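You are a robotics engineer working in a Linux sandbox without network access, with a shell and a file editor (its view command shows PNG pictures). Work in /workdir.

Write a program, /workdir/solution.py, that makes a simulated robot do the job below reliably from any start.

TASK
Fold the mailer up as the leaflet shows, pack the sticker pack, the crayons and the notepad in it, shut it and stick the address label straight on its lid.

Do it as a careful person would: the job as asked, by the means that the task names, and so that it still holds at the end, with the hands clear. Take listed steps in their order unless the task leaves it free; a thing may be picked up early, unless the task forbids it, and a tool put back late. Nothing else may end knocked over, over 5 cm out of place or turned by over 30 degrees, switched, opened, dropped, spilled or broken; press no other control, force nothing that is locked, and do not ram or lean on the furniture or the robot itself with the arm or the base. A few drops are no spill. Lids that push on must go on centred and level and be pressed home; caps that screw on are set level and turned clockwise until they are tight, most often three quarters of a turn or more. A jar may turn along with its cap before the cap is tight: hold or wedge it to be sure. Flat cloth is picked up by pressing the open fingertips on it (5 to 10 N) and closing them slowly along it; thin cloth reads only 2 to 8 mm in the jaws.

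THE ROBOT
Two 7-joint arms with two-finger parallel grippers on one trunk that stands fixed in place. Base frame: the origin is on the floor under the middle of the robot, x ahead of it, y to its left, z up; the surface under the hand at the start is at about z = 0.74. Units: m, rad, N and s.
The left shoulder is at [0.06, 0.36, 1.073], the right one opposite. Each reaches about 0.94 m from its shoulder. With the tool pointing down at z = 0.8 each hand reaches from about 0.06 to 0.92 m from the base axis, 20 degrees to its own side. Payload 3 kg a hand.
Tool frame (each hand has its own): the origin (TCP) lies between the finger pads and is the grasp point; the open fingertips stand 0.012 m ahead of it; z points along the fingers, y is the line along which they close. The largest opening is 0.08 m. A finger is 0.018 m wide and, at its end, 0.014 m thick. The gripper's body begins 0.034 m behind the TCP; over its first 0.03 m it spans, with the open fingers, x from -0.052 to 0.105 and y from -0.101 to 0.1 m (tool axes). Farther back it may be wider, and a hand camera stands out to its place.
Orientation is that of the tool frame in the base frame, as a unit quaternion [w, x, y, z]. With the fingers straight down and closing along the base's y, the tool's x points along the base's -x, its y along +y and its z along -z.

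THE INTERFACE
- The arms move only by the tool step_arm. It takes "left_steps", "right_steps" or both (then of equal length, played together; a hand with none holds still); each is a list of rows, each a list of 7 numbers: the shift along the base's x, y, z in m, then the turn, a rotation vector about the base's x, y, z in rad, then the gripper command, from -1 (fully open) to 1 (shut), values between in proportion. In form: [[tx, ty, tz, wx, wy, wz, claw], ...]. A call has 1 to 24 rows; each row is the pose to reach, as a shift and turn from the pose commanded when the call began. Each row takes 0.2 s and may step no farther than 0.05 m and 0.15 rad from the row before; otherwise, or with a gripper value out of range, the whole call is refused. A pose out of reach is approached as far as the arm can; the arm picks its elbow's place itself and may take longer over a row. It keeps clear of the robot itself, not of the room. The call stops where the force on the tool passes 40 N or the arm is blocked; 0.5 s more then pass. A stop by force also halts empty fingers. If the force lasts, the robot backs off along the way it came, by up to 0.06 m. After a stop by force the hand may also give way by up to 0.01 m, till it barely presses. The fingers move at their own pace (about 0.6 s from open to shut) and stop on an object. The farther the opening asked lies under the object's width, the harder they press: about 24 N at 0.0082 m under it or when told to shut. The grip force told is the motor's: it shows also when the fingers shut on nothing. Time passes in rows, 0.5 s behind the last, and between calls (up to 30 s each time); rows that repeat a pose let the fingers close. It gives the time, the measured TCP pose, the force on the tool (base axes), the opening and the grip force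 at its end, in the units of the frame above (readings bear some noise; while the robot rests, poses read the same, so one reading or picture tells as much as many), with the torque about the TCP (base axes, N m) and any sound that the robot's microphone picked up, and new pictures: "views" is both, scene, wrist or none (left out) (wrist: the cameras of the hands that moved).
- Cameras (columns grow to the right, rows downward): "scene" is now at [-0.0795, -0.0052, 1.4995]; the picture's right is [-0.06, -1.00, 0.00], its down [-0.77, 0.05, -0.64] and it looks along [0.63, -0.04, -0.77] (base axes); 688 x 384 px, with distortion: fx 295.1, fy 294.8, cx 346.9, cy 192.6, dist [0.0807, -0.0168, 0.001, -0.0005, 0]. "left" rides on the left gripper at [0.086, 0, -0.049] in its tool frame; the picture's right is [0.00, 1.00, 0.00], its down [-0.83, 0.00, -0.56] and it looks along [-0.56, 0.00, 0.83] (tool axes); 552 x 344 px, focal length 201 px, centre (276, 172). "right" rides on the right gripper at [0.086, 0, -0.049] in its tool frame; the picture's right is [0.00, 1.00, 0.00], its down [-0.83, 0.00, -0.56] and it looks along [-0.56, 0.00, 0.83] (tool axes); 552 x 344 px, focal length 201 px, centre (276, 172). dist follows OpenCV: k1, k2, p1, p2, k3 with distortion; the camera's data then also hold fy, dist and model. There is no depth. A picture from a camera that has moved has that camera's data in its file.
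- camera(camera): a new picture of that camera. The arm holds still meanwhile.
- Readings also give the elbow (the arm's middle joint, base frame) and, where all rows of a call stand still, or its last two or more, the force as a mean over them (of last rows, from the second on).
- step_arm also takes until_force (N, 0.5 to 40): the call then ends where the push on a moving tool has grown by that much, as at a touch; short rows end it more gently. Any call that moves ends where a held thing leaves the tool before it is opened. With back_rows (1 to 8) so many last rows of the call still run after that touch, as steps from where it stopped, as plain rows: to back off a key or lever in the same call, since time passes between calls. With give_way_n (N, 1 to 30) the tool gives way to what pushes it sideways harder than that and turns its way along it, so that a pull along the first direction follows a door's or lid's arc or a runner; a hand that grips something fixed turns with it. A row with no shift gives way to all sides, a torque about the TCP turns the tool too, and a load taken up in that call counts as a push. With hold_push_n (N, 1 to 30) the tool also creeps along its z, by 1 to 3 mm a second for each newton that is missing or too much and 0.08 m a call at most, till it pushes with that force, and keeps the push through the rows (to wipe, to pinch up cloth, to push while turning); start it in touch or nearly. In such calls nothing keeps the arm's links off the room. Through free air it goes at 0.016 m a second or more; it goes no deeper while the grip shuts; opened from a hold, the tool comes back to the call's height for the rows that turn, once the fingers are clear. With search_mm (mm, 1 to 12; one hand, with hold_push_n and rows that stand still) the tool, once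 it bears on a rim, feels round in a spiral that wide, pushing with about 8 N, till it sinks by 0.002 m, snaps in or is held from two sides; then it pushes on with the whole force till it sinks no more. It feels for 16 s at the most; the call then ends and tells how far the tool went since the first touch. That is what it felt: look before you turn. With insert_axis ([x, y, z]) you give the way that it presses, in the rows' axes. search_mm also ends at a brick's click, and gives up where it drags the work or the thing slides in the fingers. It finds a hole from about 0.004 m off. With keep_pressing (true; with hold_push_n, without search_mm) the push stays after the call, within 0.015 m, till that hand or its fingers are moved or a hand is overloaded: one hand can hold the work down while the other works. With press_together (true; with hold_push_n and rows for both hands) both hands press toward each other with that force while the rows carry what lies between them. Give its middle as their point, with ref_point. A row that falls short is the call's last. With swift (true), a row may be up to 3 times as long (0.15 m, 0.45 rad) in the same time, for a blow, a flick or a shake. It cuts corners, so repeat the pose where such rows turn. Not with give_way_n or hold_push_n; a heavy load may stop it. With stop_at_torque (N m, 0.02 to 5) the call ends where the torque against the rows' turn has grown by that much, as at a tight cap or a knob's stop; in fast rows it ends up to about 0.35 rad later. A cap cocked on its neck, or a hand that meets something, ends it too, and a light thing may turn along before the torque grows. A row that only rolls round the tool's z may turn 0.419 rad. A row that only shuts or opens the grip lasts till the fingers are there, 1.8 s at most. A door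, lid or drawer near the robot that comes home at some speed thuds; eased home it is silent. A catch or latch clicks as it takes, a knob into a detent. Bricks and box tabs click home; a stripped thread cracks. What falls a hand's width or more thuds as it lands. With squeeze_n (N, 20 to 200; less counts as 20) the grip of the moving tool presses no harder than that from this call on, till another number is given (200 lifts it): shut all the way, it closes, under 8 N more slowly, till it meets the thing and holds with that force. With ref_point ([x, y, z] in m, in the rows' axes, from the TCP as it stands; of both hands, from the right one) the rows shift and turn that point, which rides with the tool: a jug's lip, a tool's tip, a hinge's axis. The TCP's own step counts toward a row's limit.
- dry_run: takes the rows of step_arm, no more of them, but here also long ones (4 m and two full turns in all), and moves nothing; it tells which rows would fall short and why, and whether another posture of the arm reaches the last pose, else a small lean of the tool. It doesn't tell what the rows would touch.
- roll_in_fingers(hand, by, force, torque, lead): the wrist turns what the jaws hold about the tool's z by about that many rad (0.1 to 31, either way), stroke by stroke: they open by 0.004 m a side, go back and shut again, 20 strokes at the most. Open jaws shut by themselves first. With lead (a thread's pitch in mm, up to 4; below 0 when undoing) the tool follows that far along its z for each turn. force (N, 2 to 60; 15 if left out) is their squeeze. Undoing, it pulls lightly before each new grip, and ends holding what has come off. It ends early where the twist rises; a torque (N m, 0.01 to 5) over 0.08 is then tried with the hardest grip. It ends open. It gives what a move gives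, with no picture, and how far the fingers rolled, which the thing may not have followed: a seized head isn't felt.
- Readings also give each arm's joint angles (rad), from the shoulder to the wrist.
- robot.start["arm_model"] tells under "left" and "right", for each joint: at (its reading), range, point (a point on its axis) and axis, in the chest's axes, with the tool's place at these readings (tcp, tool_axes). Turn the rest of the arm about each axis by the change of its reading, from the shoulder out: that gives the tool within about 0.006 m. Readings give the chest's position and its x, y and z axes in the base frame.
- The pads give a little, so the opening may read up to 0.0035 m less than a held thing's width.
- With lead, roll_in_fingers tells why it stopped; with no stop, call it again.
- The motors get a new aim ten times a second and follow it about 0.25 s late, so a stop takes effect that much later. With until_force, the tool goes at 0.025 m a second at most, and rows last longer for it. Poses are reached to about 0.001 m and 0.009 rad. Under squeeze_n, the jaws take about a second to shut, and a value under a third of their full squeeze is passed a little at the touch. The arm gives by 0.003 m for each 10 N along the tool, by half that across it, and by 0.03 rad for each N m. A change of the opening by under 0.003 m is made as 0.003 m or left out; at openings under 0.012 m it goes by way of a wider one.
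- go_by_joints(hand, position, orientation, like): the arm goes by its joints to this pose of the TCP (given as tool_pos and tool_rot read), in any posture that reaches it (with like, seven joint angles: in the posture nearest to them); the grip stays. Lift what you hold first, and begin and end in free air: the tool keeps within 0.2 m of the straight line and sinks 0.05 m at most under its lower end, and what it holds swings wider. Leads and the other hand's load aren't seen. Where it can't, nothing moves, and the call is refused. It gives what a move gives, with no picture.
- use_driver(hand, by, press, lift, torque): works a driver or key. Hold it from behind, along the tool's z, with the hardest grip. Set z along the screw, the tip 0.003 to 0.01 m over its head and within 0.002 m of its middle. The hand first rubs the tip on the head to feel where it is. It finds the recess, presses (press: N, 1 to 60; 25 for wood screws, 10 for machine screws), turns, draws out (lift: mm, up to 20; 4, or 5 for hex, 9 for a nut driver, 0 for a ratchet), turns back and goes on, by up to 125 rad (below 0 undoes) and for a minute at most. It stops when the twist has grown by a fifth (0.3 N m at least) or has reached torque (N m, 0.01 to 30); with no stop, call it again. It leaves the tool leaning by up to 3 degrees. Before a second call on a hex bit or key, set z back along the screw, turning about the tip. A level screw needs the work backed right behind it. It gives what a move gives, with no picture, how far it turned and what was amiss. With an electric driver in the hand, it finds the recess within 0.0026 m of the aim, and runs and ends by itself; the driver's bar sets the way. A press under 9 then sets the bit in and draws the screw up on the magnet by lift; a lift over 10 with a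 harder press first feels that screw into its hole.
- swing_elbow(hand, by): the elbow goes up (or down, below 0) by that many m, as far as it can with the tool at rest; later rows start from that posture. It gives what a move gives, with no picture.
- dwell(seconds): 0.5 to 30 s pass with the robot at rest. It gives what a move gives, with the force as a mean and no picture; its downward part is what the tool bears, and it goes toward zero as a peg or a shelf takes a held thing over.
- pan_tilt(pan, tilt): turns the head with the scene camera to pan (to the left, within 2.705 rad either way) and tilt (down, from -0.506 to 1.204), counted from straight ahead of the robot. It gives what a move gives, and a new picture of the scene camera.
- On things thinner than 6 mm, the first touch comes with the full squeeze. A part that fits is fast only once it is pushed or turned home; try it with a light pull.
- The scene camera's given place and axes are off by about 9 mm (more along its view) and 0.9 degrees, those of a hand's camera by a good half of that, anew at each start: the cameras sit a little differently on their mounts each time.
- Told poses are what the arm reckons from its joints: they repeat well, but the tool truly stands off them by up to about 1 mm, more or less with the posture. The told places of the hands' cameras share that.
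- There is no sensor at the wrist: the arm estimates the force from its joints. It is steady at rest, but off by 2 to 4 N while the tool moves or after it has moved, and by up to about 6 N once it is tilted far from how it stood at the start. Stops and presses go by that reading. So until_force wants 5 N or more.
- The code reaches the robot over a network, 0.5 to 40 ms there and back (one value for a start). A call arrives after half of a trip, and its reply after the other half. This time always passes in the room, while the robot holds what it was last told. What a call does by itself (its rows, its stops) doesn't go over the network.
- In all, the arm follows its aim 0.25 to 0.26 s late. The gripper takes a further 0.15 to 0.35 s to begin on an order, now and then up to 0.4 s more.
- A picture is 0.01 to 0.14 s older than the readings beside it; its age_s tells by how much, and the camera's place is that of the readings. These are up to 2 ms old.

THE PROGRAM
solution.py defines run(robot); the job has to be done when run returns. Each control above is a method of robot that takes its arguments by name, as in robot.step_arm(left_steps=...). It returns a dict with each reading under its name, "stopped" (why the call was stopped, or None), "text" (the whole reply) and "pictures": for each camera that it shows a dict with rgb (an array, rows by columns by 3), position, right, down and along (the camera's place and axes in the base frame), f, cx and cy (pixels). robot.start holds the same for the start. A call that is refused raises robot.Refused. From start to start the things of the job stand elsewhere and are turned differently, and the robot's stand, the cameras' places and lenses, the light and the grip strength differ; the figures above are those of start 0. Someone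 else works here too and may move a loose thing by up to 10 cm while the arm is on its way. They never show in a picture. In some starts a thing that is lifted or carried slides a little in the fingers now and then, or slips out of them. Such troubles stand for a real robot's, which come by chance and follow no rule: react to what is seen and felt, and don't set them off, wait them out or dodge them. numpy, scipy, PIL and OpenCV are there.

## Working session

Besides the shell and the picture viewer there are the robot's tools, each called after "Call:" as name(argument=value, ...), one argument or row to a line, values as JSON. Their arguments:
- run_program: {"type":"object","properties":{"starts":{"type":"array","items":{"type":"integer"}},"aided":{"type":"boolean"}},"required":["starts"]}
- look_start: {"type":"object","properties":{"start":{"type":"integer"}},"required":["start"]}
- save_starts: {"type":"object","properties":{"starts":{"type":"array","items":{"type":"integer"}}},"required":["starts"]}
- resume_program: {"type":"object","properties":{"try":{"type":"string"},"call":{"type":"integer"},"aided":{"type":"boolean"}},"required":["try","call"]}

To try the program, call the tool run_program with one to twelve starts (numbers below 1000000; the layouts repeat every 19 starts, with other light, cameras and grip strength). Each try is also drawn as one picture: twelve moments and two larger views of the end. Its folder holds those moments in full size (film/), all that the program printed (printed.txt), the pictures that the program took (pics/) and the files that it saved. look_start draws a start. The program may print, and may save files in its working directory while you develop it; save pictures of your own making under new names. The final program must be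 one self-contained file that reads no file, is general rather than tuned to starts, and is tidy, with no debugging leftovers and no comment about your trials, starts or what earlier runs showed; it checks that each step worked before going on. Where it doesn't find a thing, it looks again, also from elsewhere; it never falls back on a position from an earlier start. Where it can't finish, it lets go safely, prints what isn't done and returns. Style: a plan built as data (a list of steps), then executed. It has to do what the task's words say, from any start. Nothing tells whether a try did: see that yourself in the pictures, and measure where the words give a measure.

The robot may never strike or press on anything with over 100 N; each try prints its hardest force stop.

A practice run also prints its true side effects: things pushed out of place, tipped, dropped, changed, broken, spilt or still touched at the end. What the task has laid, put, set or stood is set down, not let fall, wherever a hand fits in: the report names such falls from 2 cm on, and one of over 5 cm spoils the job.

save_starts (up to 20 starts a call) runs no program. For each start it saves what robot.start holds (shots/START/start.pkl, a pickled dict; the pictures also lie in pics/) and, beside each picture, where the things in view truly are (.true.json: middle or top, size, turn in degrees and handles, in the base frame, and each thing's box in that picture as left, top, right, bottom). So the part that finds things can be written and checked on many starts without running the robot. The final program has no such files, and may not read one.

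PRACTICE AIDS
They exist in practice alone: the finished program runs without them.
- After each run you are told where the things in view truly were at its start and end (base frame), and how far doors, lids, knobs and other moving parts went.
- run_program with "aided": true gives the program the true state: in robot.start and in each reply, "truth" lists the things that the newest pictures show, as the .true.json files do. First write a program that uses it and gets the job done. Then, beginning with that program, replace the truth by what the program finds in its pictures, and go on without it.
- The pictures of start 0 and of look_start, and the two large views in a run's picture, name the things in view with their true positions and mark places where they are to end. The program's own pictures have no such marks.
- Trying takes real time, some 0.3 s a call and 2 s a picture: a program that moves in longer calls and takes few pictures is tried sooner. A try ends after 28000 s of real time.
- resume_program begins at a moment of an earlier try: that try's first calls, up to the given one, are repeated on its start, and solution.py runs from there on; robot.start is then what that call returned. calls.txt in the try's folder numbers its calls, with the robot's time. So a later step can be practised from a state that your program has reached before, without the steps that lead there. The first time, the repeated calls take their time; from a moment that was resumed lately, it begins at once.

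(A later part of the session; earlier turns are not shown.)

```bash
cd /workdir && ls -la . src tmp && wc -l src/*.py && cat src/a_core.py src/b_model.py
```

```text
.:
total 128
drwxr-xr-x  9 agent agent  4096 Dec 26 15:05 .
drwxr-xr-x 22 root  root   4096 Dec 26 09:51 ..
drwxr-xr-x  2 agent agent  4096 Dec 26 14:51 __pycache__
-rwxr-xr-x  1 agent agent   220 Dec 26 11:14 build.sh
-rw-r--r--  1 agent agent  5846 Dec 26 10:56 dev.py
-rw-r--r--  1 agent agent  1084 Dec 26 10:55 edge_probe.py
-rw-r--r--  1 agent agent  3184 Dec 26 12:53 harness.py
-rw-r--r--  1 agent agent  8058 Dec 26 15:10 model.py
-rw-r--r--  1 agent agent  4963 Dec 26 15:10 offline.py
drwxr-xr-x  2 agent agent  4096 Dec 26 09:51 pics
-rwxr-xr-x  1 agent agent   186 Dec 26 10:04 rr.sh
drwxr-xr-x 57 agent agent  4096 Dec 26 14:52 runs
drwxr-xr-x 21 agent agent  4096 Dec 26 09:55 shots
-rw-r--r--  1 agent agent  1118 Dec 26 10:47 show.py
-rw-r--r--  1 agent agent 34777 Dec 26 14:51 solution.py
drwxr-xr-x  2 agent agent  4096 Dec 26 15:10 src
drwxr-xr-x  3 agent agent  4096 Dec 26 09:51 start0
drwxr-xr-x  2 agent agent  4096 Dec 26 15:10 tmp
-rw-r--r--  1 agent agent   746 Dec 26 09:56 tools_montage.py
-rw-r--r--  1 agent agent  1383 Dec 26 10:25 viz.py
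-rw-r--r--  1 agent agent  1504 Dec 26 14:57 vt.py

src:
total 84
drwxr-xr-x 2 agent agent  4096 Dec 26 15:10 .
drwxr-xr-x 9 agent agent  4096 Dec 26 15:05 ..
-rw-r--r-- 1 agent agent 11317 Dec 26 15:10 a_core.py
-rw-r--r-- 1 agent agent  3778 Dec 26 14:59 b_model.py
-rw-r--r-- 1 agent agent 16906 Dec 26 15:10 c_eyes.py
-rw-r--r-- 1 agent agent 13007 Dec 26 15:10 d_bench.py
-rw-r--r-- 1 agent agent 16414 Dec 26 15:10 e_job.py
-rw-r--r-- 1 agent agent  3402 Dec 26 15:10 f_plan.py

tmp:
total 9488
drwxr-xr-x 2 agent agent    4096 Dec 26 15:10 .
drwxr-xr-x 9 agent agent    4096 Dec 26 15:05 ..
-rw-r--r-- 1 agent agent  463779 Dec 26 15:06 a.png
-rw-r--r-- 1 agent agent  649300 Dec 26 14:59 b.png
-rw-r--r-- 1 agent agent   16797 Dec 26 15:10 d_ops_old.py
-rw-r--r-- 1 agent agent     404 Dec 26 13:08 e.py
-rw-r--r-- 1 agent agent  735061 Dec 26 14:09 foot.pkl
-rw-r--r-- 1 agent agent    1958 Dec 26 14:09 foot.py
-rw-r--r-- 1 agent agent    1136 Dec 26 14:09 lay.py
-rw-r--r-- 1 agent agent  672360 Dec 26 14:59 m1.png
-rw-r--r-- 1 agent agent  727845 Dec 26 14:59 m2.png
-rw-r--r-- 1 agent agent 6362048 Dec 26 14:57 mean.npy
-rw-r--r-- 1 agent agent    1615 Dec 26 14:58 mounts.pkl
-rw-r--r-- 1 agent agent     763 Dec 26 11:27 o1.py
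-rw-r--r-- 1 agent agent     943 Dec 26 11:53 o2.py
-rw-r--r-- 1 agent agent     771 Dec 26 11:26 outline.py
-rw-r--r-- 1 agent agent     674 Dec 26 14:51 p.py
-rw-r--r-- 1 agent agent    1905 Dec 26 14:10 plan.py
-rw-r--r-- 1 agent agent     400 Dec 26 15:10 t.py
-rw-r--r-- 1 agent agent    1189 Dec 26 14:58 t2.py
-rw-r--r-- 1 agent agent    2172 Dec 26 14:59 t3.py
-rw-r--r-- 1 agent agent    1166 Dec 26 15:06 t4.py
-rw-r--r-- 1 agent agent     345 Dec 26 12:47 t5.py
-rw-r--r-- 1 agent agent     528 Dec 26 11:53 wall.py
  247 src/a_core.py
   80 src/b_model.py
  290 src/c_eyes.py
  243 src/d_bench.py
  285 src/e_job.py
   81 src/f_plan.py
 1226 total
"""Fold a mailer from its flat blank, pack it, shut it and label it."""
from collections import namedtuple

import cv2
import numpy as np
from scipy.ndimage import distance_transform_edt, map_coordinates
from scipy.optimize import least_squares
from scipy.spatial.transform import Rotation

HANDS = ("left", "right")
OTHER = {"left": "right", "right": "left"}
SIDE = {"left": -1, "right": 1}
UP = np.array([0.0, 0.0, 1.0])
TABLE = 0.74                # m above the floor
FINGERTIP = 12.0            # mm ahead of the TCP
WIDEST = 80.0               # mm between the open pads
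GIVE = 0.3                  # mm that an arm yields for each newton
TWIST_FROM = {"left": -250.0, "right": -110.0}   # where each wrist's full turn begins, degrees
ELBOW_ROOM = {"left": 0.44, "right": 0.5}        # m that an elbow may stand out to its side
ELBOW_SWING = 15.0          # degrees that an elbow may swing in toward the other arm

Pose = namedtuple("Pose", "place axes gap")


class Trouble(Exception):
    """A step did not come out as it should."""


# ---------------------------------------------------------------- geometry

def turn(axis, degrees):
    return cv2.Rodrigues(np.asarray(axis, float) / np.linalg.norm(axis) * np.radians(degrees))[0]


def heading(degrees):
    return np.array([np.cos(np.radians(degrees)), np.sin(np.radians(degrees)), 0.0])


def span(start, end, step):
    return np.linspace(start, end, int(np.ceil(abs(end - start) / step)) + 1)


def wrap(degrees, period=360.0):
    return (degrees + period / 2) % period - period / 2


def angle_between(axes_a, axes_b):
    return np.linalg.norm(Rotation.from_matrix(axes_b @ axes_a.T).as_rotvec())


def attitude(camera, lean=0.0, toward=0.0):
    """Tool axes: fingers down, camera to the given side, then the hand leant over by `lean`."""
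    return turn(heading(toward + 90), lean) @ turn(UP, camera) @ np.diag([1.0, -1.0, -1.0])


def tilt_and_twist(hand, axes):
    """Splits tool axes into a lean and a twist that lies in this wrist's range."""
    normal = np.cross(-UP, axes[:, 2])
    size = np.linalg.norm(normal)
    tilt = normal / size * np.arctan2(size, -axes[2, 2]) if size > 1e-9 else np.zeros(3)
    camera = Rotation.from_rotvec(-tilt).apply(axes[:, 0])
    twist = np.degrees(np.arctan2(camera[1], camera[0])) - 180
    return tilt, (twist - TWIST_FROM[hand]) % 360 + TWIST_FROM[hand]


def between(hand, start, end, share):
    """The pose that share of the way from start to end, never through the wrist's dead angle."""
    (tilt_a, twist_a), (tilt_b, twist_b) = (tilt_and_twist(hand, p.axes) for p in (start, end))
    tilt = Rotation.from_rotvec(tilt_a + (tilt_b - tilt_a) * share).as_matrix()
    return Pose(start.place + (end.place - start.place) * share,
                tilt @ attitude(180 + twist_a + (twist_b - twist_a) * share),
                start.gap + (end.gap - start.gap) * share)


class Frame:
    """Millimetre coordinates on the table. With side -1, X is mirrored: one recipe serves both hands."""

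    def __init__(self, origin, yaw, side=1):
        self.origin, self.yaw, self.side = np.array(origin, float), float(yaw), side
        self.axes = turn(UP, yaw) @ np.diag([side, 1.0, 1.0])

    def of(self, hand):
        """The same frame with X running out to that hand's side."""
        return Frame(self.origin, self.yaw, SIDE[hand])

    def moved(self, dx, dy, degrees=0.0):
        """The frame shifted by so many mm along the base's x and y, and turned."""
        return Frame(self.origin + (dx / 1000, dy / 1000, 0), self.yaw + degrees, self.side)

    def world(self, point):
        return self.origin + np.asarray(point, float) @ self.axes.T / 1000

    def local(self, point):
        return (np.asarray(point, float) - self.origin) @ self.axes * 1000

    def pose(self, at, axes, gap=0.0, point=(0.0, 0.0, FINGERTIP)):
        """The pose that brings `point` of the tool (mm, tool axes) to `at`."""
        place = self.world(np.asarray(at, float) - axes @ np.asarray(point, float))
        return Pose(place, self.axes @ axes @ np.diag([1.0, self.side, 1.0]), float(gap))


def shifted(pose, millimetres):
    return pose._replace(place=pose.place + np.asarray(millimetres) / 1000)


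def raised(pose, millimetres):
    return shifted(pose, UP * millimetres)


def drawn_back(pose, millimetres):
    return shifted(pose, -pose.axes[:, 2] * millimetres)


def opened(pose, gap):
    return pose._replace(gap=float(gap))


def leading_corner(axes, direction, gap=0.0):
    """The point of the fingertips (tool axes) that lies farthest in a direction."""
    along = np.asarray(direction, float) @ axes
    soft = np.clip(along[:2] / 0.25, -1, 1)
    return np.array([9.0 * soft[0], (14.0 + gap / 2) * soft[1], FINGERTIP])


# ---------------------------------------------------------------- arms

class Chain:
    """An arm's joints, for watching its posture."""

    def __init__(self, hand, model, chest):
        self.side = SIDE[hand]
        self.at, self.range, self.axes = (np.array(model[key]) for key in ("at", "range", "axis"))
        self.points = np.array([*model["point"], model["tcp"]]) + chest
        self.tool = Rotation.from_matrix(np.transpose(model["tool_axes"])).as_matrix()

    def links(self, joints):
        """A point on each joint's axis and the TCP, the joints' axes, and the tool's axes."""
        points, axes, tool = self.points.copy(), self.axes.copy(), self.tool
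        for k, change in enumerate(joints - self.at):
            rotation = turn(axes[k], np.degrees(change))
            points[k:], axes[k:] = (points[k:] - points[k]) @ rotation.T + points[k], axes[k:] @ rotation.T
            tool = rotation @ tool
        return points, axes, tool

    def swing(self, joints):
        """How many degrees the elbow stands outward of its highest place."""
        shoulder, elbow, wrist = self.links(joints)[0][[1, 3, 5]]
        outward = np.cross(wrist - shoulder, UP)
        upward = np.cross(outward, wrist - shoulder) / np.linalg.norm(wrist - shoulder)
        return np.degrees(np.arctan2(self.side * (elbow - shoulder) @ outward, (elbow - shoulder) @ upward))


class Arms:
    """Moves the hands through lists of poses and keeps the latest readings."""

    def __init__(self, robot):
        self.robot, self.reply = robot, robot.start
        self.aim = {hand: self.measured(hand) for hand in HANDS}
        self.chains = {hand: Chain(hand, robot.start["arm_model"][hand], robot.start["chest position"])
                       for hand in HANDS}

    def measured(self, hand):
        axes = Rotation.from_quat(np.roll(self.reply[hand + "_tool_rot"], -1)).as_matrix()
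        return Pose(np.array(self.reply[hand + "_tool_pos"]), axes, min(self.opening(hand), WIDEST))

    def opening(self, hand):
        return max(0.0, 1000 * self.reply[hand + "_opening"])

    def force(self, hand):
        return np.array(self.reply[hand + "_wrist_force"])

    def tip(self, hand):
        pose = self.measured(hand)
        return pose.place + pose.axes[:, 2] * FINGERTIP / 1000

    def take_measured(self, hand):
        self.aim[hand] = opened(self.measured(hand), self.aim[hand].gap)

    def _rows(self, routes, pace, swing):
        rows = {hand: [self.aim[hand]] for hand in routes}
        for leg in range(max(map(len, routes.values()))):
            ends = {hand: (rows[hand][-1], route[min(leg, len(route) - 1)]) for hand, route in routes.items()}
            count = 1
            for hand, (start, end) in ends.items():
                samples = [between(hand, start, end, share).axes for share in np.linspace(0, 1, 9)]
                angle = 8 * max(angle_between(a, b) for a, b in zip(samples, samples[1:]))
                length = 1000 * np.linalg.norm(end.place - start.place)
                count = max(count, int(np.ceil(max(length / pace, angle / swing) - 1e-6)))
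            for hand, (start, end) in ends.items():
                rows[hand] += [between(hand, start, end, (k + 1) / count) for k in range(count)]
        return {hand: poses[1:] for hand, poses in rows.items()}

    def move(self, routes, pace=40.0, swing=0.13, rest=0, may_stop=False, **options):
        """Plays each hand's list of poses, at most `pace` mm a row. Tells whether it ran to the end."""
        rows = self._rows(routes, pace, swing)
        rows = {hand: poses + poses[-1:] * rest for hand, poses in rows.items()}
        while any(rows.values()):
            count = min(self._rows_in_call(hand, poses) for hand, poses in rows.items())
            part = {hand: poses[:count] for hand, poses in rows.items()}
            rows = {hand: poses[count:] for hand, poses in rows.items()}
            steps = {hand + "_steps": [self._step(hand, pose) for pose in poses] for hand, poses in part.items()}
            self.reply = self.robot.step_arm(**steps, **options)
            self.aim.update({hand: poses[-1] for hand, poses in part.items()})
            if self.reply["stopped"]:
                for hand in HANDS:
                    self.take_measured(hand)
                if may_stop:
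                    return False
                raise Trouble("a move was stopped: " + self.reply["stopped"])
            for hand in part:
                if np.linalg.norm(self.measured(hand).place - self.aim[hand].place) > 0.02:
                    self.take_measured(hand)
                    raise Trouble(f"the {hand} hand fell short of its aim")
                strayed = self.chains[hand].swing(np.array(self.reply[hand + "_joint angles"])) < -ELBOW_SWING
                if strayed or abs(self.reply[hand + "_elbow"][1]) > ELBOW_ROOM[hand]:
                    self.reply = self.robot.swing_elbow(hand=hand, by=0.1)
        return True

    def _rows_in_call(self, hand, poses):
        """An elbow wanders as the hand turns, so a call ends once the hand has turned some way."""
        turned = [angle_between(self.aim[hand].axes, pose.axes) for pose in poses[:24]]
        return next((k for k, angle in enumerate(turned) if angle > max(0.45, turned[0])), len(turned))

    def _step(self, hand, pose):
        aim = self.aim[hand]
        rotation = Rotation.from_matrix(pose.axes @ aim.axes.T).as_rotvec()
        return [float(v) for v in (*(pose.place - aim.place), *rotation, np.clip(1 - 2 * pose.gap / WIDEST, -1, 1))]

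    def go(self, hand, *poses, **options):
        return self.move({hand: list(poses)}, **options)

    def grip(self, hand, gap, **options):
        """Opens or shuts the fingers where they stand and gives the opening that they reach."""
        self.go(hand, opened(self.aim[hand], gap), rest=2, **options)
        return self.opening(hand)

    def take_posture(self, hand, joints, pose=None):
        """Goes by the joints to a pose, by default the present one, in the posture nearest to `joints`."""
        aim = self.aim[hand] = opened(pose or self.aim[hand], self.aim[hand].gap)
        orientation = np.roll(Rotation.from_matrix(aim.axes).as_quat(), 1)
        self.reply = self.robot.go_by_joints(hand=hand, position=aim.place.tolist(),
                                             orientation=orientation.tolist(), like=list(joints))

    def wait(self, seconds):
        while seconds > 0:
            self.reply = self.robot.dwell(seconds=float(np.clip(seconds, 0.5, 30)))
            seconds -= 30


# ---------------------------------------------------------------- the blank

CARD = 3.0
Rim = namedtuple("Rim", "numbers points outward")


class Panel:
    """A convex piece of the blank. It hangs on its parent by a crease through `pivot` and points `outward`."""

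    def __init__(self, parent, pivot, outward, outline):
        self.parent, self.pivot, self.outward = parent, np.array(pivot, float), outward
        self.outline = cv2.convexHull(np.float32(outline))[:, 0].astype(float)
        self.sides = np.roll(self.outline, -1, axis=0) - self.outline
        normals = self.sides[:, ::-1] * (1, -1) / np.linalg.norm(self.sides, axis=1, keepdims=True)
        self.bounds = normals, (normals * self.outline).sum(1)


def _flap(parent, pivot, outward, half_outline):
    """A flap that is symmetric about its middle; the outline is given as (along the crease, outward)."""
    across, out = heading(outward - 90)[:2], heading(outward)[:2]
    return Panel(parent, pivot, outward, [pivot + s * a * across + b * out for a, b in half_outline for s in (1, -1)])


def _blank():
    """The panels in the blank's frame: X to the right, Y toward the lid, origin in the middle of the base."""
    panels = {
        "base": _flap(None, (0, 59.0), -90, [(98.3, 0), (98.3, 118)]),
        "front wall": _flap("base", (0, -59.0), -90, [(94.8, 0), (94.8, 58)]),
        "back wall": _flap("base", (0, 59.0), 90, [(94.8, 0), (94.8, 58.1)]),
        "lid": _flap("back wall", (0, 117.1), 90, [(88, 0), (88, 114.6)]),
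        "tuck flap": _flap("lid", (0, 231.7), 90, [(83, 0), (83, 33), (77.5, 43.5), (70, 49), (61, 51.3)]),
    }
    ear = np.array([(94.8, 61.7), (146, 61.7), (150, 66), (150, 99), (125.5, 112.7), (94.8, 115)])
    wing = np.array([(87, 117.5), (94, 119), (105.5, 126), (117.5, 137.5), (128.5, 153), (136, 167.5), (136, 207.5), (87, 225)])
    for hand, s in SIDE.items():
        out = 90 - 90 * s
        panels.update({
            hand + " front ear": Panel("front wall", (94.8 * s, -88), out, ear * (s, -1)),
            hand + " back ear": Panel("back wall", (94.8 * s, 88), out, ear * (s, 1)),
            hand + " lid wing": Panel("lid", (87.0 * s, 170), out, wing * (s, 1)),
            hand + " outer wall": _flap("base", (98.3 * s, 0), out, [(60, 0), (60, 58.1)]),
            hand + " wall top": _flap(hand + " outer wall", (156.4 * s, 0), out, [(56, 0), (56, 6.7)]),
            hand + " inner wall": _flap(hand + " wall top", (163.1 * s, 0), out, [(56, 0), (53.2, 55.6)]),
        })
    return panels


def _rim():
    """Points every few mm along the sides of all panels."""
    rows = [(number, corner + side * (k + 0.5) / count, normal)
            for number, panel in enumerate(PANELS.values())
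            for corner, side, normal in zip(panel.outline, panel.sides, panel.bounds[0])
            for count in [int(np.linalg.norm(side) / 7)] for k in range(count)]
    return Rim(*map(np.array, zip(*rows)))


PANELS = _blank()
RIM = _rim()
SPOTS = RIM.numbers[::4], np.column_stack([RIM.points - 5 * RIM.outward, np.full(len(RIM.points), CARD / 2)])[::4]


def lineage(name):
    """A panel and all those that it hangs on."""
    return [name] + lineage(PANELS[name].parent) if name else []


def fold(angles):
    """For each panel the rotation and shift that take its flat coordinates to the folded ones.

    The base's own angle is how far the mailer has rocked back over its rear crease.
    """
    placed = {}
    for name, panel in PANELS.items():
        pivot = np.array([*panel.pivot, CARD / 2])
        own = turn(heading(panel.outward - 90), angles.get(name, 0.0))
        axes, shift = placed.get(panel.parent, (np.eye(3), np.zeros(3)))
        placed[name] = (axes @ own, shift + axes @ (pivot - own @ pivot))
    return placed
```

```bash
cd /workdir && cat src/c_eyes.py
```

```text
# ---------------------------------------------------------------- seeing

WOOD = np.array([200.0, 177.0, 128.0])      # the table top in white light
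LABEL = np.array([60.0, 85.0])
Item = namedtuple("Item", "size colour")
ITEMS = {
    "sticker pack": Item((50, 100, 17), lambda r, g, b: (b < 0.56 * g) & (r > 0.95 * g) & (r < 1.3 * g)),
    "crayons": Item((46, 98, 18), lambda r, g, b: (r < 0.86 * g - 4) & (b > r) & (b < 1.1 * g)),
    "notepad": Item((50, 76, 16), lambda r, g, b: (b > 1.14 * g + 4) & (b > 1.05 * r) & (r > g + 2)),
}
MOUNT_SPREAD = np.array([5.0, 5.0, 10.0, 0.5, 0.5, 0.5])     # mm and degrees that a camera may sit off


class View:
    """A white-balanced picture and its camera. `mount` corrects the camera's told place and axes."""

    def __init__(self, camera, picture, mount):
        self.camera = camera
        self.told_place = np.array(picture["position"], float)
        self.told_axes = Rotation.from_matrix(np.transpose([picture[k] for k in ("right", "down", "along")])).as_matrix()
        self.focal = np.array([picture["f"], picture.get("fy", picture["f"])])
        self.centre = np.array([picture["cx"], picture["cy"]])
        self.lens = np.array(picture.get("dist", np.zeros(5)), float)
        self.remount(mount)
        rgb = np.asarray(picture["rgb"], np.float32)
        self.size = np.array(rgb.shape[1::-1])
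        colours = cv2.blur(rgb, (5, 5))[::3, ::3].reshape(-1, 3)
        yellowness = colours[:, 1] - colours[:, 2]
        self.rgb = rgb * (WOOD / np.median(colours[yellowness >= np.percentile(yellowness, 88)], axis=0)).astype(np.float32)
        self.red, self.green, self.blue = cv2.split(cv2.GaussianBlur(self.rgb, (0, 0), 0.8))
        self.light = (self.red + self.green + self.blue) / 3 + 10
        self.magenta = 0.68 * self.red + 0.32 * self.blue - self.green      # zero on wood and on all greys
        self.pink = np.float32((self.magenta > 0.075 * self.light) & (self.red > self.blue * 0.92)
                               & (0.35 * self.red + 0.65 * self.blue - self.green > 0.035 * self.light))
        self.wood = np.float32((self.blue < 0.86 * self.green) & (self.blue > 0.45 * self.green)
                               & (self.red > self.green) & (self.light > 55)) * (1 - self.pink)

    def remount(self, mount):
        self.place = self.told_place + self.told_axes @ mount[:3] / 1000
        self.axes = self.told_axes @ cv2.Rodrigues(np.radians(mount[3:]))[0]

    def _distort(self, flat):
        k1, k2, p1, p2, k3 = self.lens
        x, y = flat[..., 0], flat[..., 1]
        r = np.minimum(x * x + y * y, 2.5)
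        bulge = 1 + r * (k1 + r * (k2 + r * k3))
        return np.stack([x * bulge + 2 * p1 * x * y + p2 * (r + 2 * x * x), y * bulge + 2 * p2 * x * y + p1 * (r + 2 * y * y)], -1)

    def project(self, points):
        seen = (points - self.place) @ self.axes
        return self.centre + self.focal * self._distort(seen[..., :2] / np.maximum(seen[..., 2:], 1e-4))

    def rays(self, pixels):
        flat = goal = (pixels - self.centre) / self.focal
        for _ in range(6 if self.lens.any() else 0):
            flat = flat + goal - self._distort(flat)
        return np.concatenate([flat, np.ones_like(flat[..., :1])], -1) @ self.axes.T

    def at_height(self, pixels, z):
        rays = self.rays(np.asarray(pixels, float))
        return self.place + rays * (z - self.place[2]) / np.minimum(rays[..., 2:], -1e-3)

    def shows(self, pixels, margin=0):
        return ((pixels >= margin) & (pixels <= self.size - 1 - margin)).all(-1)

    @staticmethod
    def sample(image, pixels):
        return map_coordinates(image, [pixels[..., 1], pixels[..., 0]], order=1, prefilter=False)


def panels_met(view, frame, placed, pixels):
    """For each pixel, the number of the nearest panel that its ray meets, or -1."""
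    eye, rays = frame.local(view.place), view.rays(pixels) @ frame.axes
    nearest, met = np.full(len(rays), np.inf), np.full(len(rays), -1)
    for number, (name, (axes, shift)) in enumerate(placed.items()):
        start, along = (eye - shift) @ axes, rays @ axes
        way = (CARD * (start[2] > CARD / 2) - start[2]) / (along[:, 2] + 1e-12)
        normals, limits = PANELS[name].bounds
        inside = ((start[:2] + way[:, None] * along[:, :2]) @ normals.T <= limits).all(1) & (way > 0) & (way < nearest)
        nearest[inside], met[inside] = way[inside], number
    return met


def place_points(frame, placed, numbers, points):
    """Where points of the flat blank lie in the room, each on the panel with its number."""
    axes, shifts = (np.array(part) for part in zip(*placed.values()))
    return frame.world(np.einsum("nij,nj->ni", axes[numbers], points) + shifts[numbers])


class Outline:
    """The points of the mailer's rim that stand against the background in a view, and where the view has them."""

    def __init__(self, view, frame, bends, reach):
        self.view, placed = view, fold(bends)
        eye = frame.local(view.place)
        faces = np.array([CARD * ((eye - shift) @ axes[:, 2] > CARD / 2) for axes, shift in placed.values()])
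        numbers, points = RIM.numbers, np.column_stack([RIM.points, faces[RIM.numbers]])
        pixels, ahead, beyond = (view.project(place_points(frame, placed, numbers, points + np.pad(step, ((0, 0), (0, 1)))))
                                 for step in (0 * RIM.outward, RIM.outward[:, ::-1] * (1, -1), RIM.outward))
        normals = (ahead - pixels)[:, ::-1] * (1, -1)
        normals /= np.linalg.norm(normals, axis=1, keepdims=True) + 1e-9
        normals *= np.sign(((beyond - pixels) * normals).sum(1, keepdims=True))
        keep = view.shows(pixels, reach + 3)
        keep &= view.sample(view.pink + view.wood, pixels - 3 * normals) > 0.5        # else something hides it
        for offset, on_card in ((-2.0, True), (1.5, False), (4.0, False)):
            keep &= (panels_met(view, frame, placed, pixels + offset * normals) >= 0) == on_card
        self.numbers, self.points, self.normals = numbers[keep], points[keep], normals[keep]
        self.offsets = self._edge_offsets(pixels[keep], reach)
        self.found = np.isfinite(self.offsets)
        self.goals = pixels[keep] + np.nan_to_num(self.offsets)[:, None] * self.normals

    def _edge_offsets(self, pixels, reach):
        """How far along its normal each point finds the end of the pink; nan where it finds none."""
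        view, steps = self.view, np.arange(-reach, reach + 0.1, 0.5)
        def along(image, offset):
            return view.sample(image, pixels[:, None] + (steps + offset)[None, :, None] * self.normals[:, None])
        drop = along(view.magenta, -1) - along(view.magenta, 1)
        edge = (along(view.pink, -2) > 0.5) & (along(view.pink, 2.5) < 0.5) & (drop > 3)
        best = np.clip(np.argmax(drop * edge / (1 + (steps / reach) ** 2), axis=1), 1, len(steps) - 2)
        before, peak, after = (drop[np.arange(len(pixels)), best + k] for k in (-1, 0, 1))
        offsets = steps[best] + 0.25 * np.clip((after - before) / np.maximum(2 * peak - before - after, 1e-3), -2, 2)
        return np.where(edge.any(1), offsets, np.nan)

    def misses(self, frame, placed):
        pixels = self.view.project(place_points(frame, placed, self.numbers, self.points))
        return ((pixels - self.goals) * self.normals).sum(1)[self.found]


def fit_mailer(views, frame, bends, free=(), mounts=None, reaches=(10, 6, 3, 2)):
    """Fits the mailer's place, the `free` bends and, if given, the cameras' `mounts` to its outline in the views.

    Gives the frame, the bends and the share of the outline that then lies where it should.
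    """
    cameras = sorted(mounts or ())
    def state(values):
        for k, camera in enumerate(cameras):
            mounts[camera] = values[3 + len(free):][6 * k:6 * k + 6] * MOUNT_SPREAD
        for view in views if cameras else ():
            view.remount(mounts[view.camera])
        return frame.moved(*values[:3]), {**bends, **{n: bends.get(n, 0) + v for n, v in zip(free, values[3:])}}
    def misses(values):
        moved, bent = state(values)
        placed = fold(bent)
        return np.concatenate([*(outline.misses(moved, placed) for outline in outlines), values * stiffness])
    stiffness = np.array([0.01] * 3 + [0.1] * len(free) + [1.0] * 6 * len(cameras))
    values = np.zeros(len(stiffness))
    for reach in reaches:
        outlines = [Outline(view, *state(values), reach) for view in views]
        miss = misses(values)
        slopes = np.transpose([(misses(values + 0.01 * unit) - miss) / 0.01 for unit in np.eye(len(values))])
        step = np.zeros(len(values))
        for _ in range(6):
            weights = 1 / (1 + ((miss + slopes @ step) / (0.25 * reach)) ** 2)
            weights[-len(values):] = 1
            step = -np.linalg.solve(slopes.T * weights @ slopes, slopes.T * weights @ miss)
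        values = values + step
    hits = np.sum(np.abs(misses(values)[:-len(values)]) < 1.2)
    return (*state(values), hits / max(60, sum(len(outline.found) for outline in outlines)))


def search_mailer(views, near, bends, shift, angle):
    """The frame, up to `shift` mm and `angle` degrees from `near`, at which most of the mailer falls on pink."""
    points = place_points(Frame((0, 0, 0), 0), fold(bends), *SPOTS)
    for shifts, angles in ((span(-shift, shift, 20), span(-angle, angle, 10)), (span(-18, 18, 6), span(-9, 9, 3))):
        offsets = np.array([(dx, dy, 0) for dx in shifts for dy in shifts])
        scores = np.zeros((len(angles), len(offsets)))
        for k, degrees in enumerate(angles):
            spots = near.moved(0, 0, degrees).world(1000 * points) + offsets[:, None] / 1000
            for view in views:
                pixels = view.project(spots)
                scores[k] += np.where(view.shows(pixels), view.sample(view.pink, pixels), 0.6).sum(1)
        k, j = np.unravel_index(scores.argmax(), scores.shape)
        near = near.moved(*offsets[j, :2], angles[k])
    return near


def gauge_bend(views, frame, bends, name, angles):
    """Of the angles for one crease, that at which the panels best match the shades of the views."""
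    placings = [fold({**bends, name: angle}) for angle in angles]
    carried = np.flatnonzero([name in lineage(panel) for panel in PANELS])
    rim = np.isin(RIM.numbers, carried)
    costs = np.zeros(len(angles))
    for view in views:
        swept = view.project(np.vstack([place_points(frame, placed, RIM.numbers[rim], np.pad(RIM.points[rim], ((0, 0), (0, 1))))
                                        for placed in placings]))
        low, high = np.clip([swept.min(0) - 4, swept.max(0) + 4], 0, view.size - 1)
        stride = max(1.0, np.sqrt(np.prod(high - low) / 2500))
        pixels = np.mgrid[low[0]:high[0]:stride, low[1]:high[1]:stride].reshape(2, -1).T
        pink, shade = view.sample(view.pink, pixels) > 0.5, np.log(view.sample(view.light, pixels))
        for k, placed in enumerate(placings):
            met = panels_met(view, frame, placed, pixels)
            on = pink & (met >= 0)
            means = np.bincount(met[on], shade[on], len(PANELS)) / np.maximum(np.bincount(met[on], minlength=len(PANELS)), 1)
            costs[k] += np.sum(pink != (met >= 0)) + np.minimum(((shade[on] - means[met[on]]) / 0.4) ** 2, 1).sum()
    return angles[costs.argmin()]


def stray_share(views, frame, bends):
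    """The share of the mailer's visible spots at which the views show bare table."""
    spots = place_points(frame, fold(bends), *SPOTS)
    bare, card = (sum(view.sample(getattr(view, mask), view.project(spots)).sum() for view in views) for mask in ("wood", "pink"))
    return bare / max(bare + card, 1)


def find_table_edge(views, y):
    """The x of the table's front edge near that y, where its bright top ends."""
    xs, ys = np.arange(0.15, 0.55, 0.001), np.linspace(y - 0.3, y + 0.3, 121)
    found = []
    for view in views:
        pixels = view.project(np.stack(np.broadcast_arrays(xs[:, None], ys, TABLE), -1))
        green = view.sample(view.green, pixels)
        usable = view.shows(pixels, 2) & (view.sample(cv2.dilate(view.pink, np.ones((7, 7))), pixels) == 0)
        both = usable[6:] & usable[:-6] & (view.sample(view.wood, pixels)[6:] > 0)
        rise = np.sum((green[6:] - green[:-6]) * both, 1) / np.maximum(both.sum(1), 30)
        if rise.max() > 25:
            near = (np.abs(np.arange(len(rise)) - rise.argmax()) < 5) & (rise > rise.max() / 2)
            found.append(np.average(xs[3:-3][near], weights=rise[near]))
    agreed = [x for x in found if abs(x - np.median(found)) < 0.006]
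    return np.mean(agreed) if len(agreed) > len(views) / 2 else None


def item_pixels(view, item):
    """The largest patch of an item's colour."""
    mask = np.uint8(item.colour(view.red, view.green, view.blue) & (view.light > 22))
    count, patches = cv2.connectedComponents(cv2.dilate(mask, np.ones((3, 3))))
    sizes = np.bincount(patches[mask > 0], minlength=count)
    return np.argwhere((patches == sizes.argmax()) & (mask > 0))[:, ::-1]


def find_item(view, item, floor, tolerance):
    """The frame of the top of a boxed item that lies at the height `floor`, with Y along it; None if it isn't seen."""
    pixels = item_pixels(view, item)
    if len(pixels) < 40:
        return None
    directions = np.array([heading(a)[:2] for a in range(0, 360, 15)]).T
    extents = (pixels @ directions).max(0)
    corners = np.array([(x, y, z) for x in (-0.5, 0.5) for y in (-0.5, 0.5) for z in (-1, 0)]) * item.size
    middle = Frame(view.at_height(pixels.mean(0), floor + item.size[2] / 1000), 0)
    def misses(values):
        miss = (view.project(middle.moved(*values).world(corners)) @ directions).max(0) - extents
        return miss - np.clip(np.median(miss), -1, 2)       # blur thins or thickens a patch all round
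    best = min((least_squares(misses, (0, 0, yaw), loss="soft_l1", max_nfev=20) for yaw in (-60, 0, 60)), key=lambda fit: fit.cost)
    millimetres = np.abs(best.fun).mean() * 1000 * np.linalg.norm(middle.origin - view.place) / view.focal[0]
    return middle.moved(*best.x) if millimetres < tolerance else None


def find_label(view, plane, reach):
    """The frame of the label within `reach` mm of the origin of the level frame `plane`, or None.

    Its Y runs along the label, away from the robot.
    """
    steps = np.arange(-reach, reach + 1.0)
    pixels = view.project(plane.world(np.stack(np.broadcast_arrays(steps, steps[:, None], 0.0), -1)))
    whiteness = view.sample(np.minimum(view.green, 4 * view.blue - 3 * view.green), pixels)
    white = cv2.morphologyEx(np.uint8(whiteness > 135), cv2.MORPH_CLOSE, np.ones((5, 5)))
    cv2.drawContours(white, cv2.findContours(white, cv2.RETR_EXTERNAL, cv2.CHAIN_APPROX_SIMPLE)[0], -1, 1, cv2.FILLED)
    solid = cv2.morphologyEx(white, cv2.MORPH_OPEN, cv2.getStructuringElement(cv2.MORPH_ELLIPSE, (25, 25)))
    for contour in cv2.findContours(solid, cv2.RETR_EXTERNAL, cv2.CHAIN_APPROX_NONE)[0]:
        middle, size, angle = cv2.minAreaRect(contour)
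        if np.abs(np.sort(size) - LABEL).max() < 8 and cv2.contourArea(contour) > 0.85 * np.prod(size):
            outline = contour[:, 0] - float(reach)
            def misses(values):
                return (np.abs((outline - values[:2]) @ turn(UP, values[2])[:2, :2]) - values[3:] / 2).max(1)
            guess = (middle[0] - reach, middle[1] - reach, angle + 90 * (size[0] > size[1]), *LABEL)
            x, y, yaw = least_squares(misses, guess, loss="cauchy", f_scale=0.7).x[:3]
            return Frame(plane.world((x, y, 0)), wrap(plane.yaw + yaw + 90, 180) - 90)
    return None


class Room:
    """How far each place on the table is from the things that stand on it."""
    CELL = 0.004
    CORNER = np.array([0.15, -0.8])

    def __init__(self, views, edge, tray, label):
        cells = self.CORNER + self.CELL * np.stack(np.mgrid[:230, :400], -1)
        points = np.concatenate([cells, np.full_like(cells[..., :1], TABLE)], -1)
        bare = np.any([view.sample(view.wood + view.pink, view.project(points)) > 0.5 for view in views], axis=0)
        bare = cv2.morphologyEx(np.uint8(bare | (cells[..., 0] < edge + 0.015)), cv2.MORPH_CLOSE, np.ones((3, 3)))
        bare = cv2.morphologyEx(bare, cv2.MORPH_OPEN, np.ones((7, 7))) > 0
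        from_tray, from_label = (np.linalg.norm(cells - place[:2], axis=-1) for place in (tray, label))
        bare, low = bare & (from_tray > 0.075) & (from_label > 0.055), from_tray < 0.175
        self.gaps = [1000 * self.CELL * (distance_transform_edt(free) - distance_transform_edt(~free)) for free in (bare, bare | low)]

    def gap(self, points, above_tray):
        """Millimetres from each point (x, y) to the nearest thing; with `above_tray`, to the nearest tall one."""
        cells = np.moveaxis((points - self.CORNER) / self.CELL, -1, 0)
        return map_coordinates(self.gaps[above_tray], cells, order=0, mode="nearest")
```

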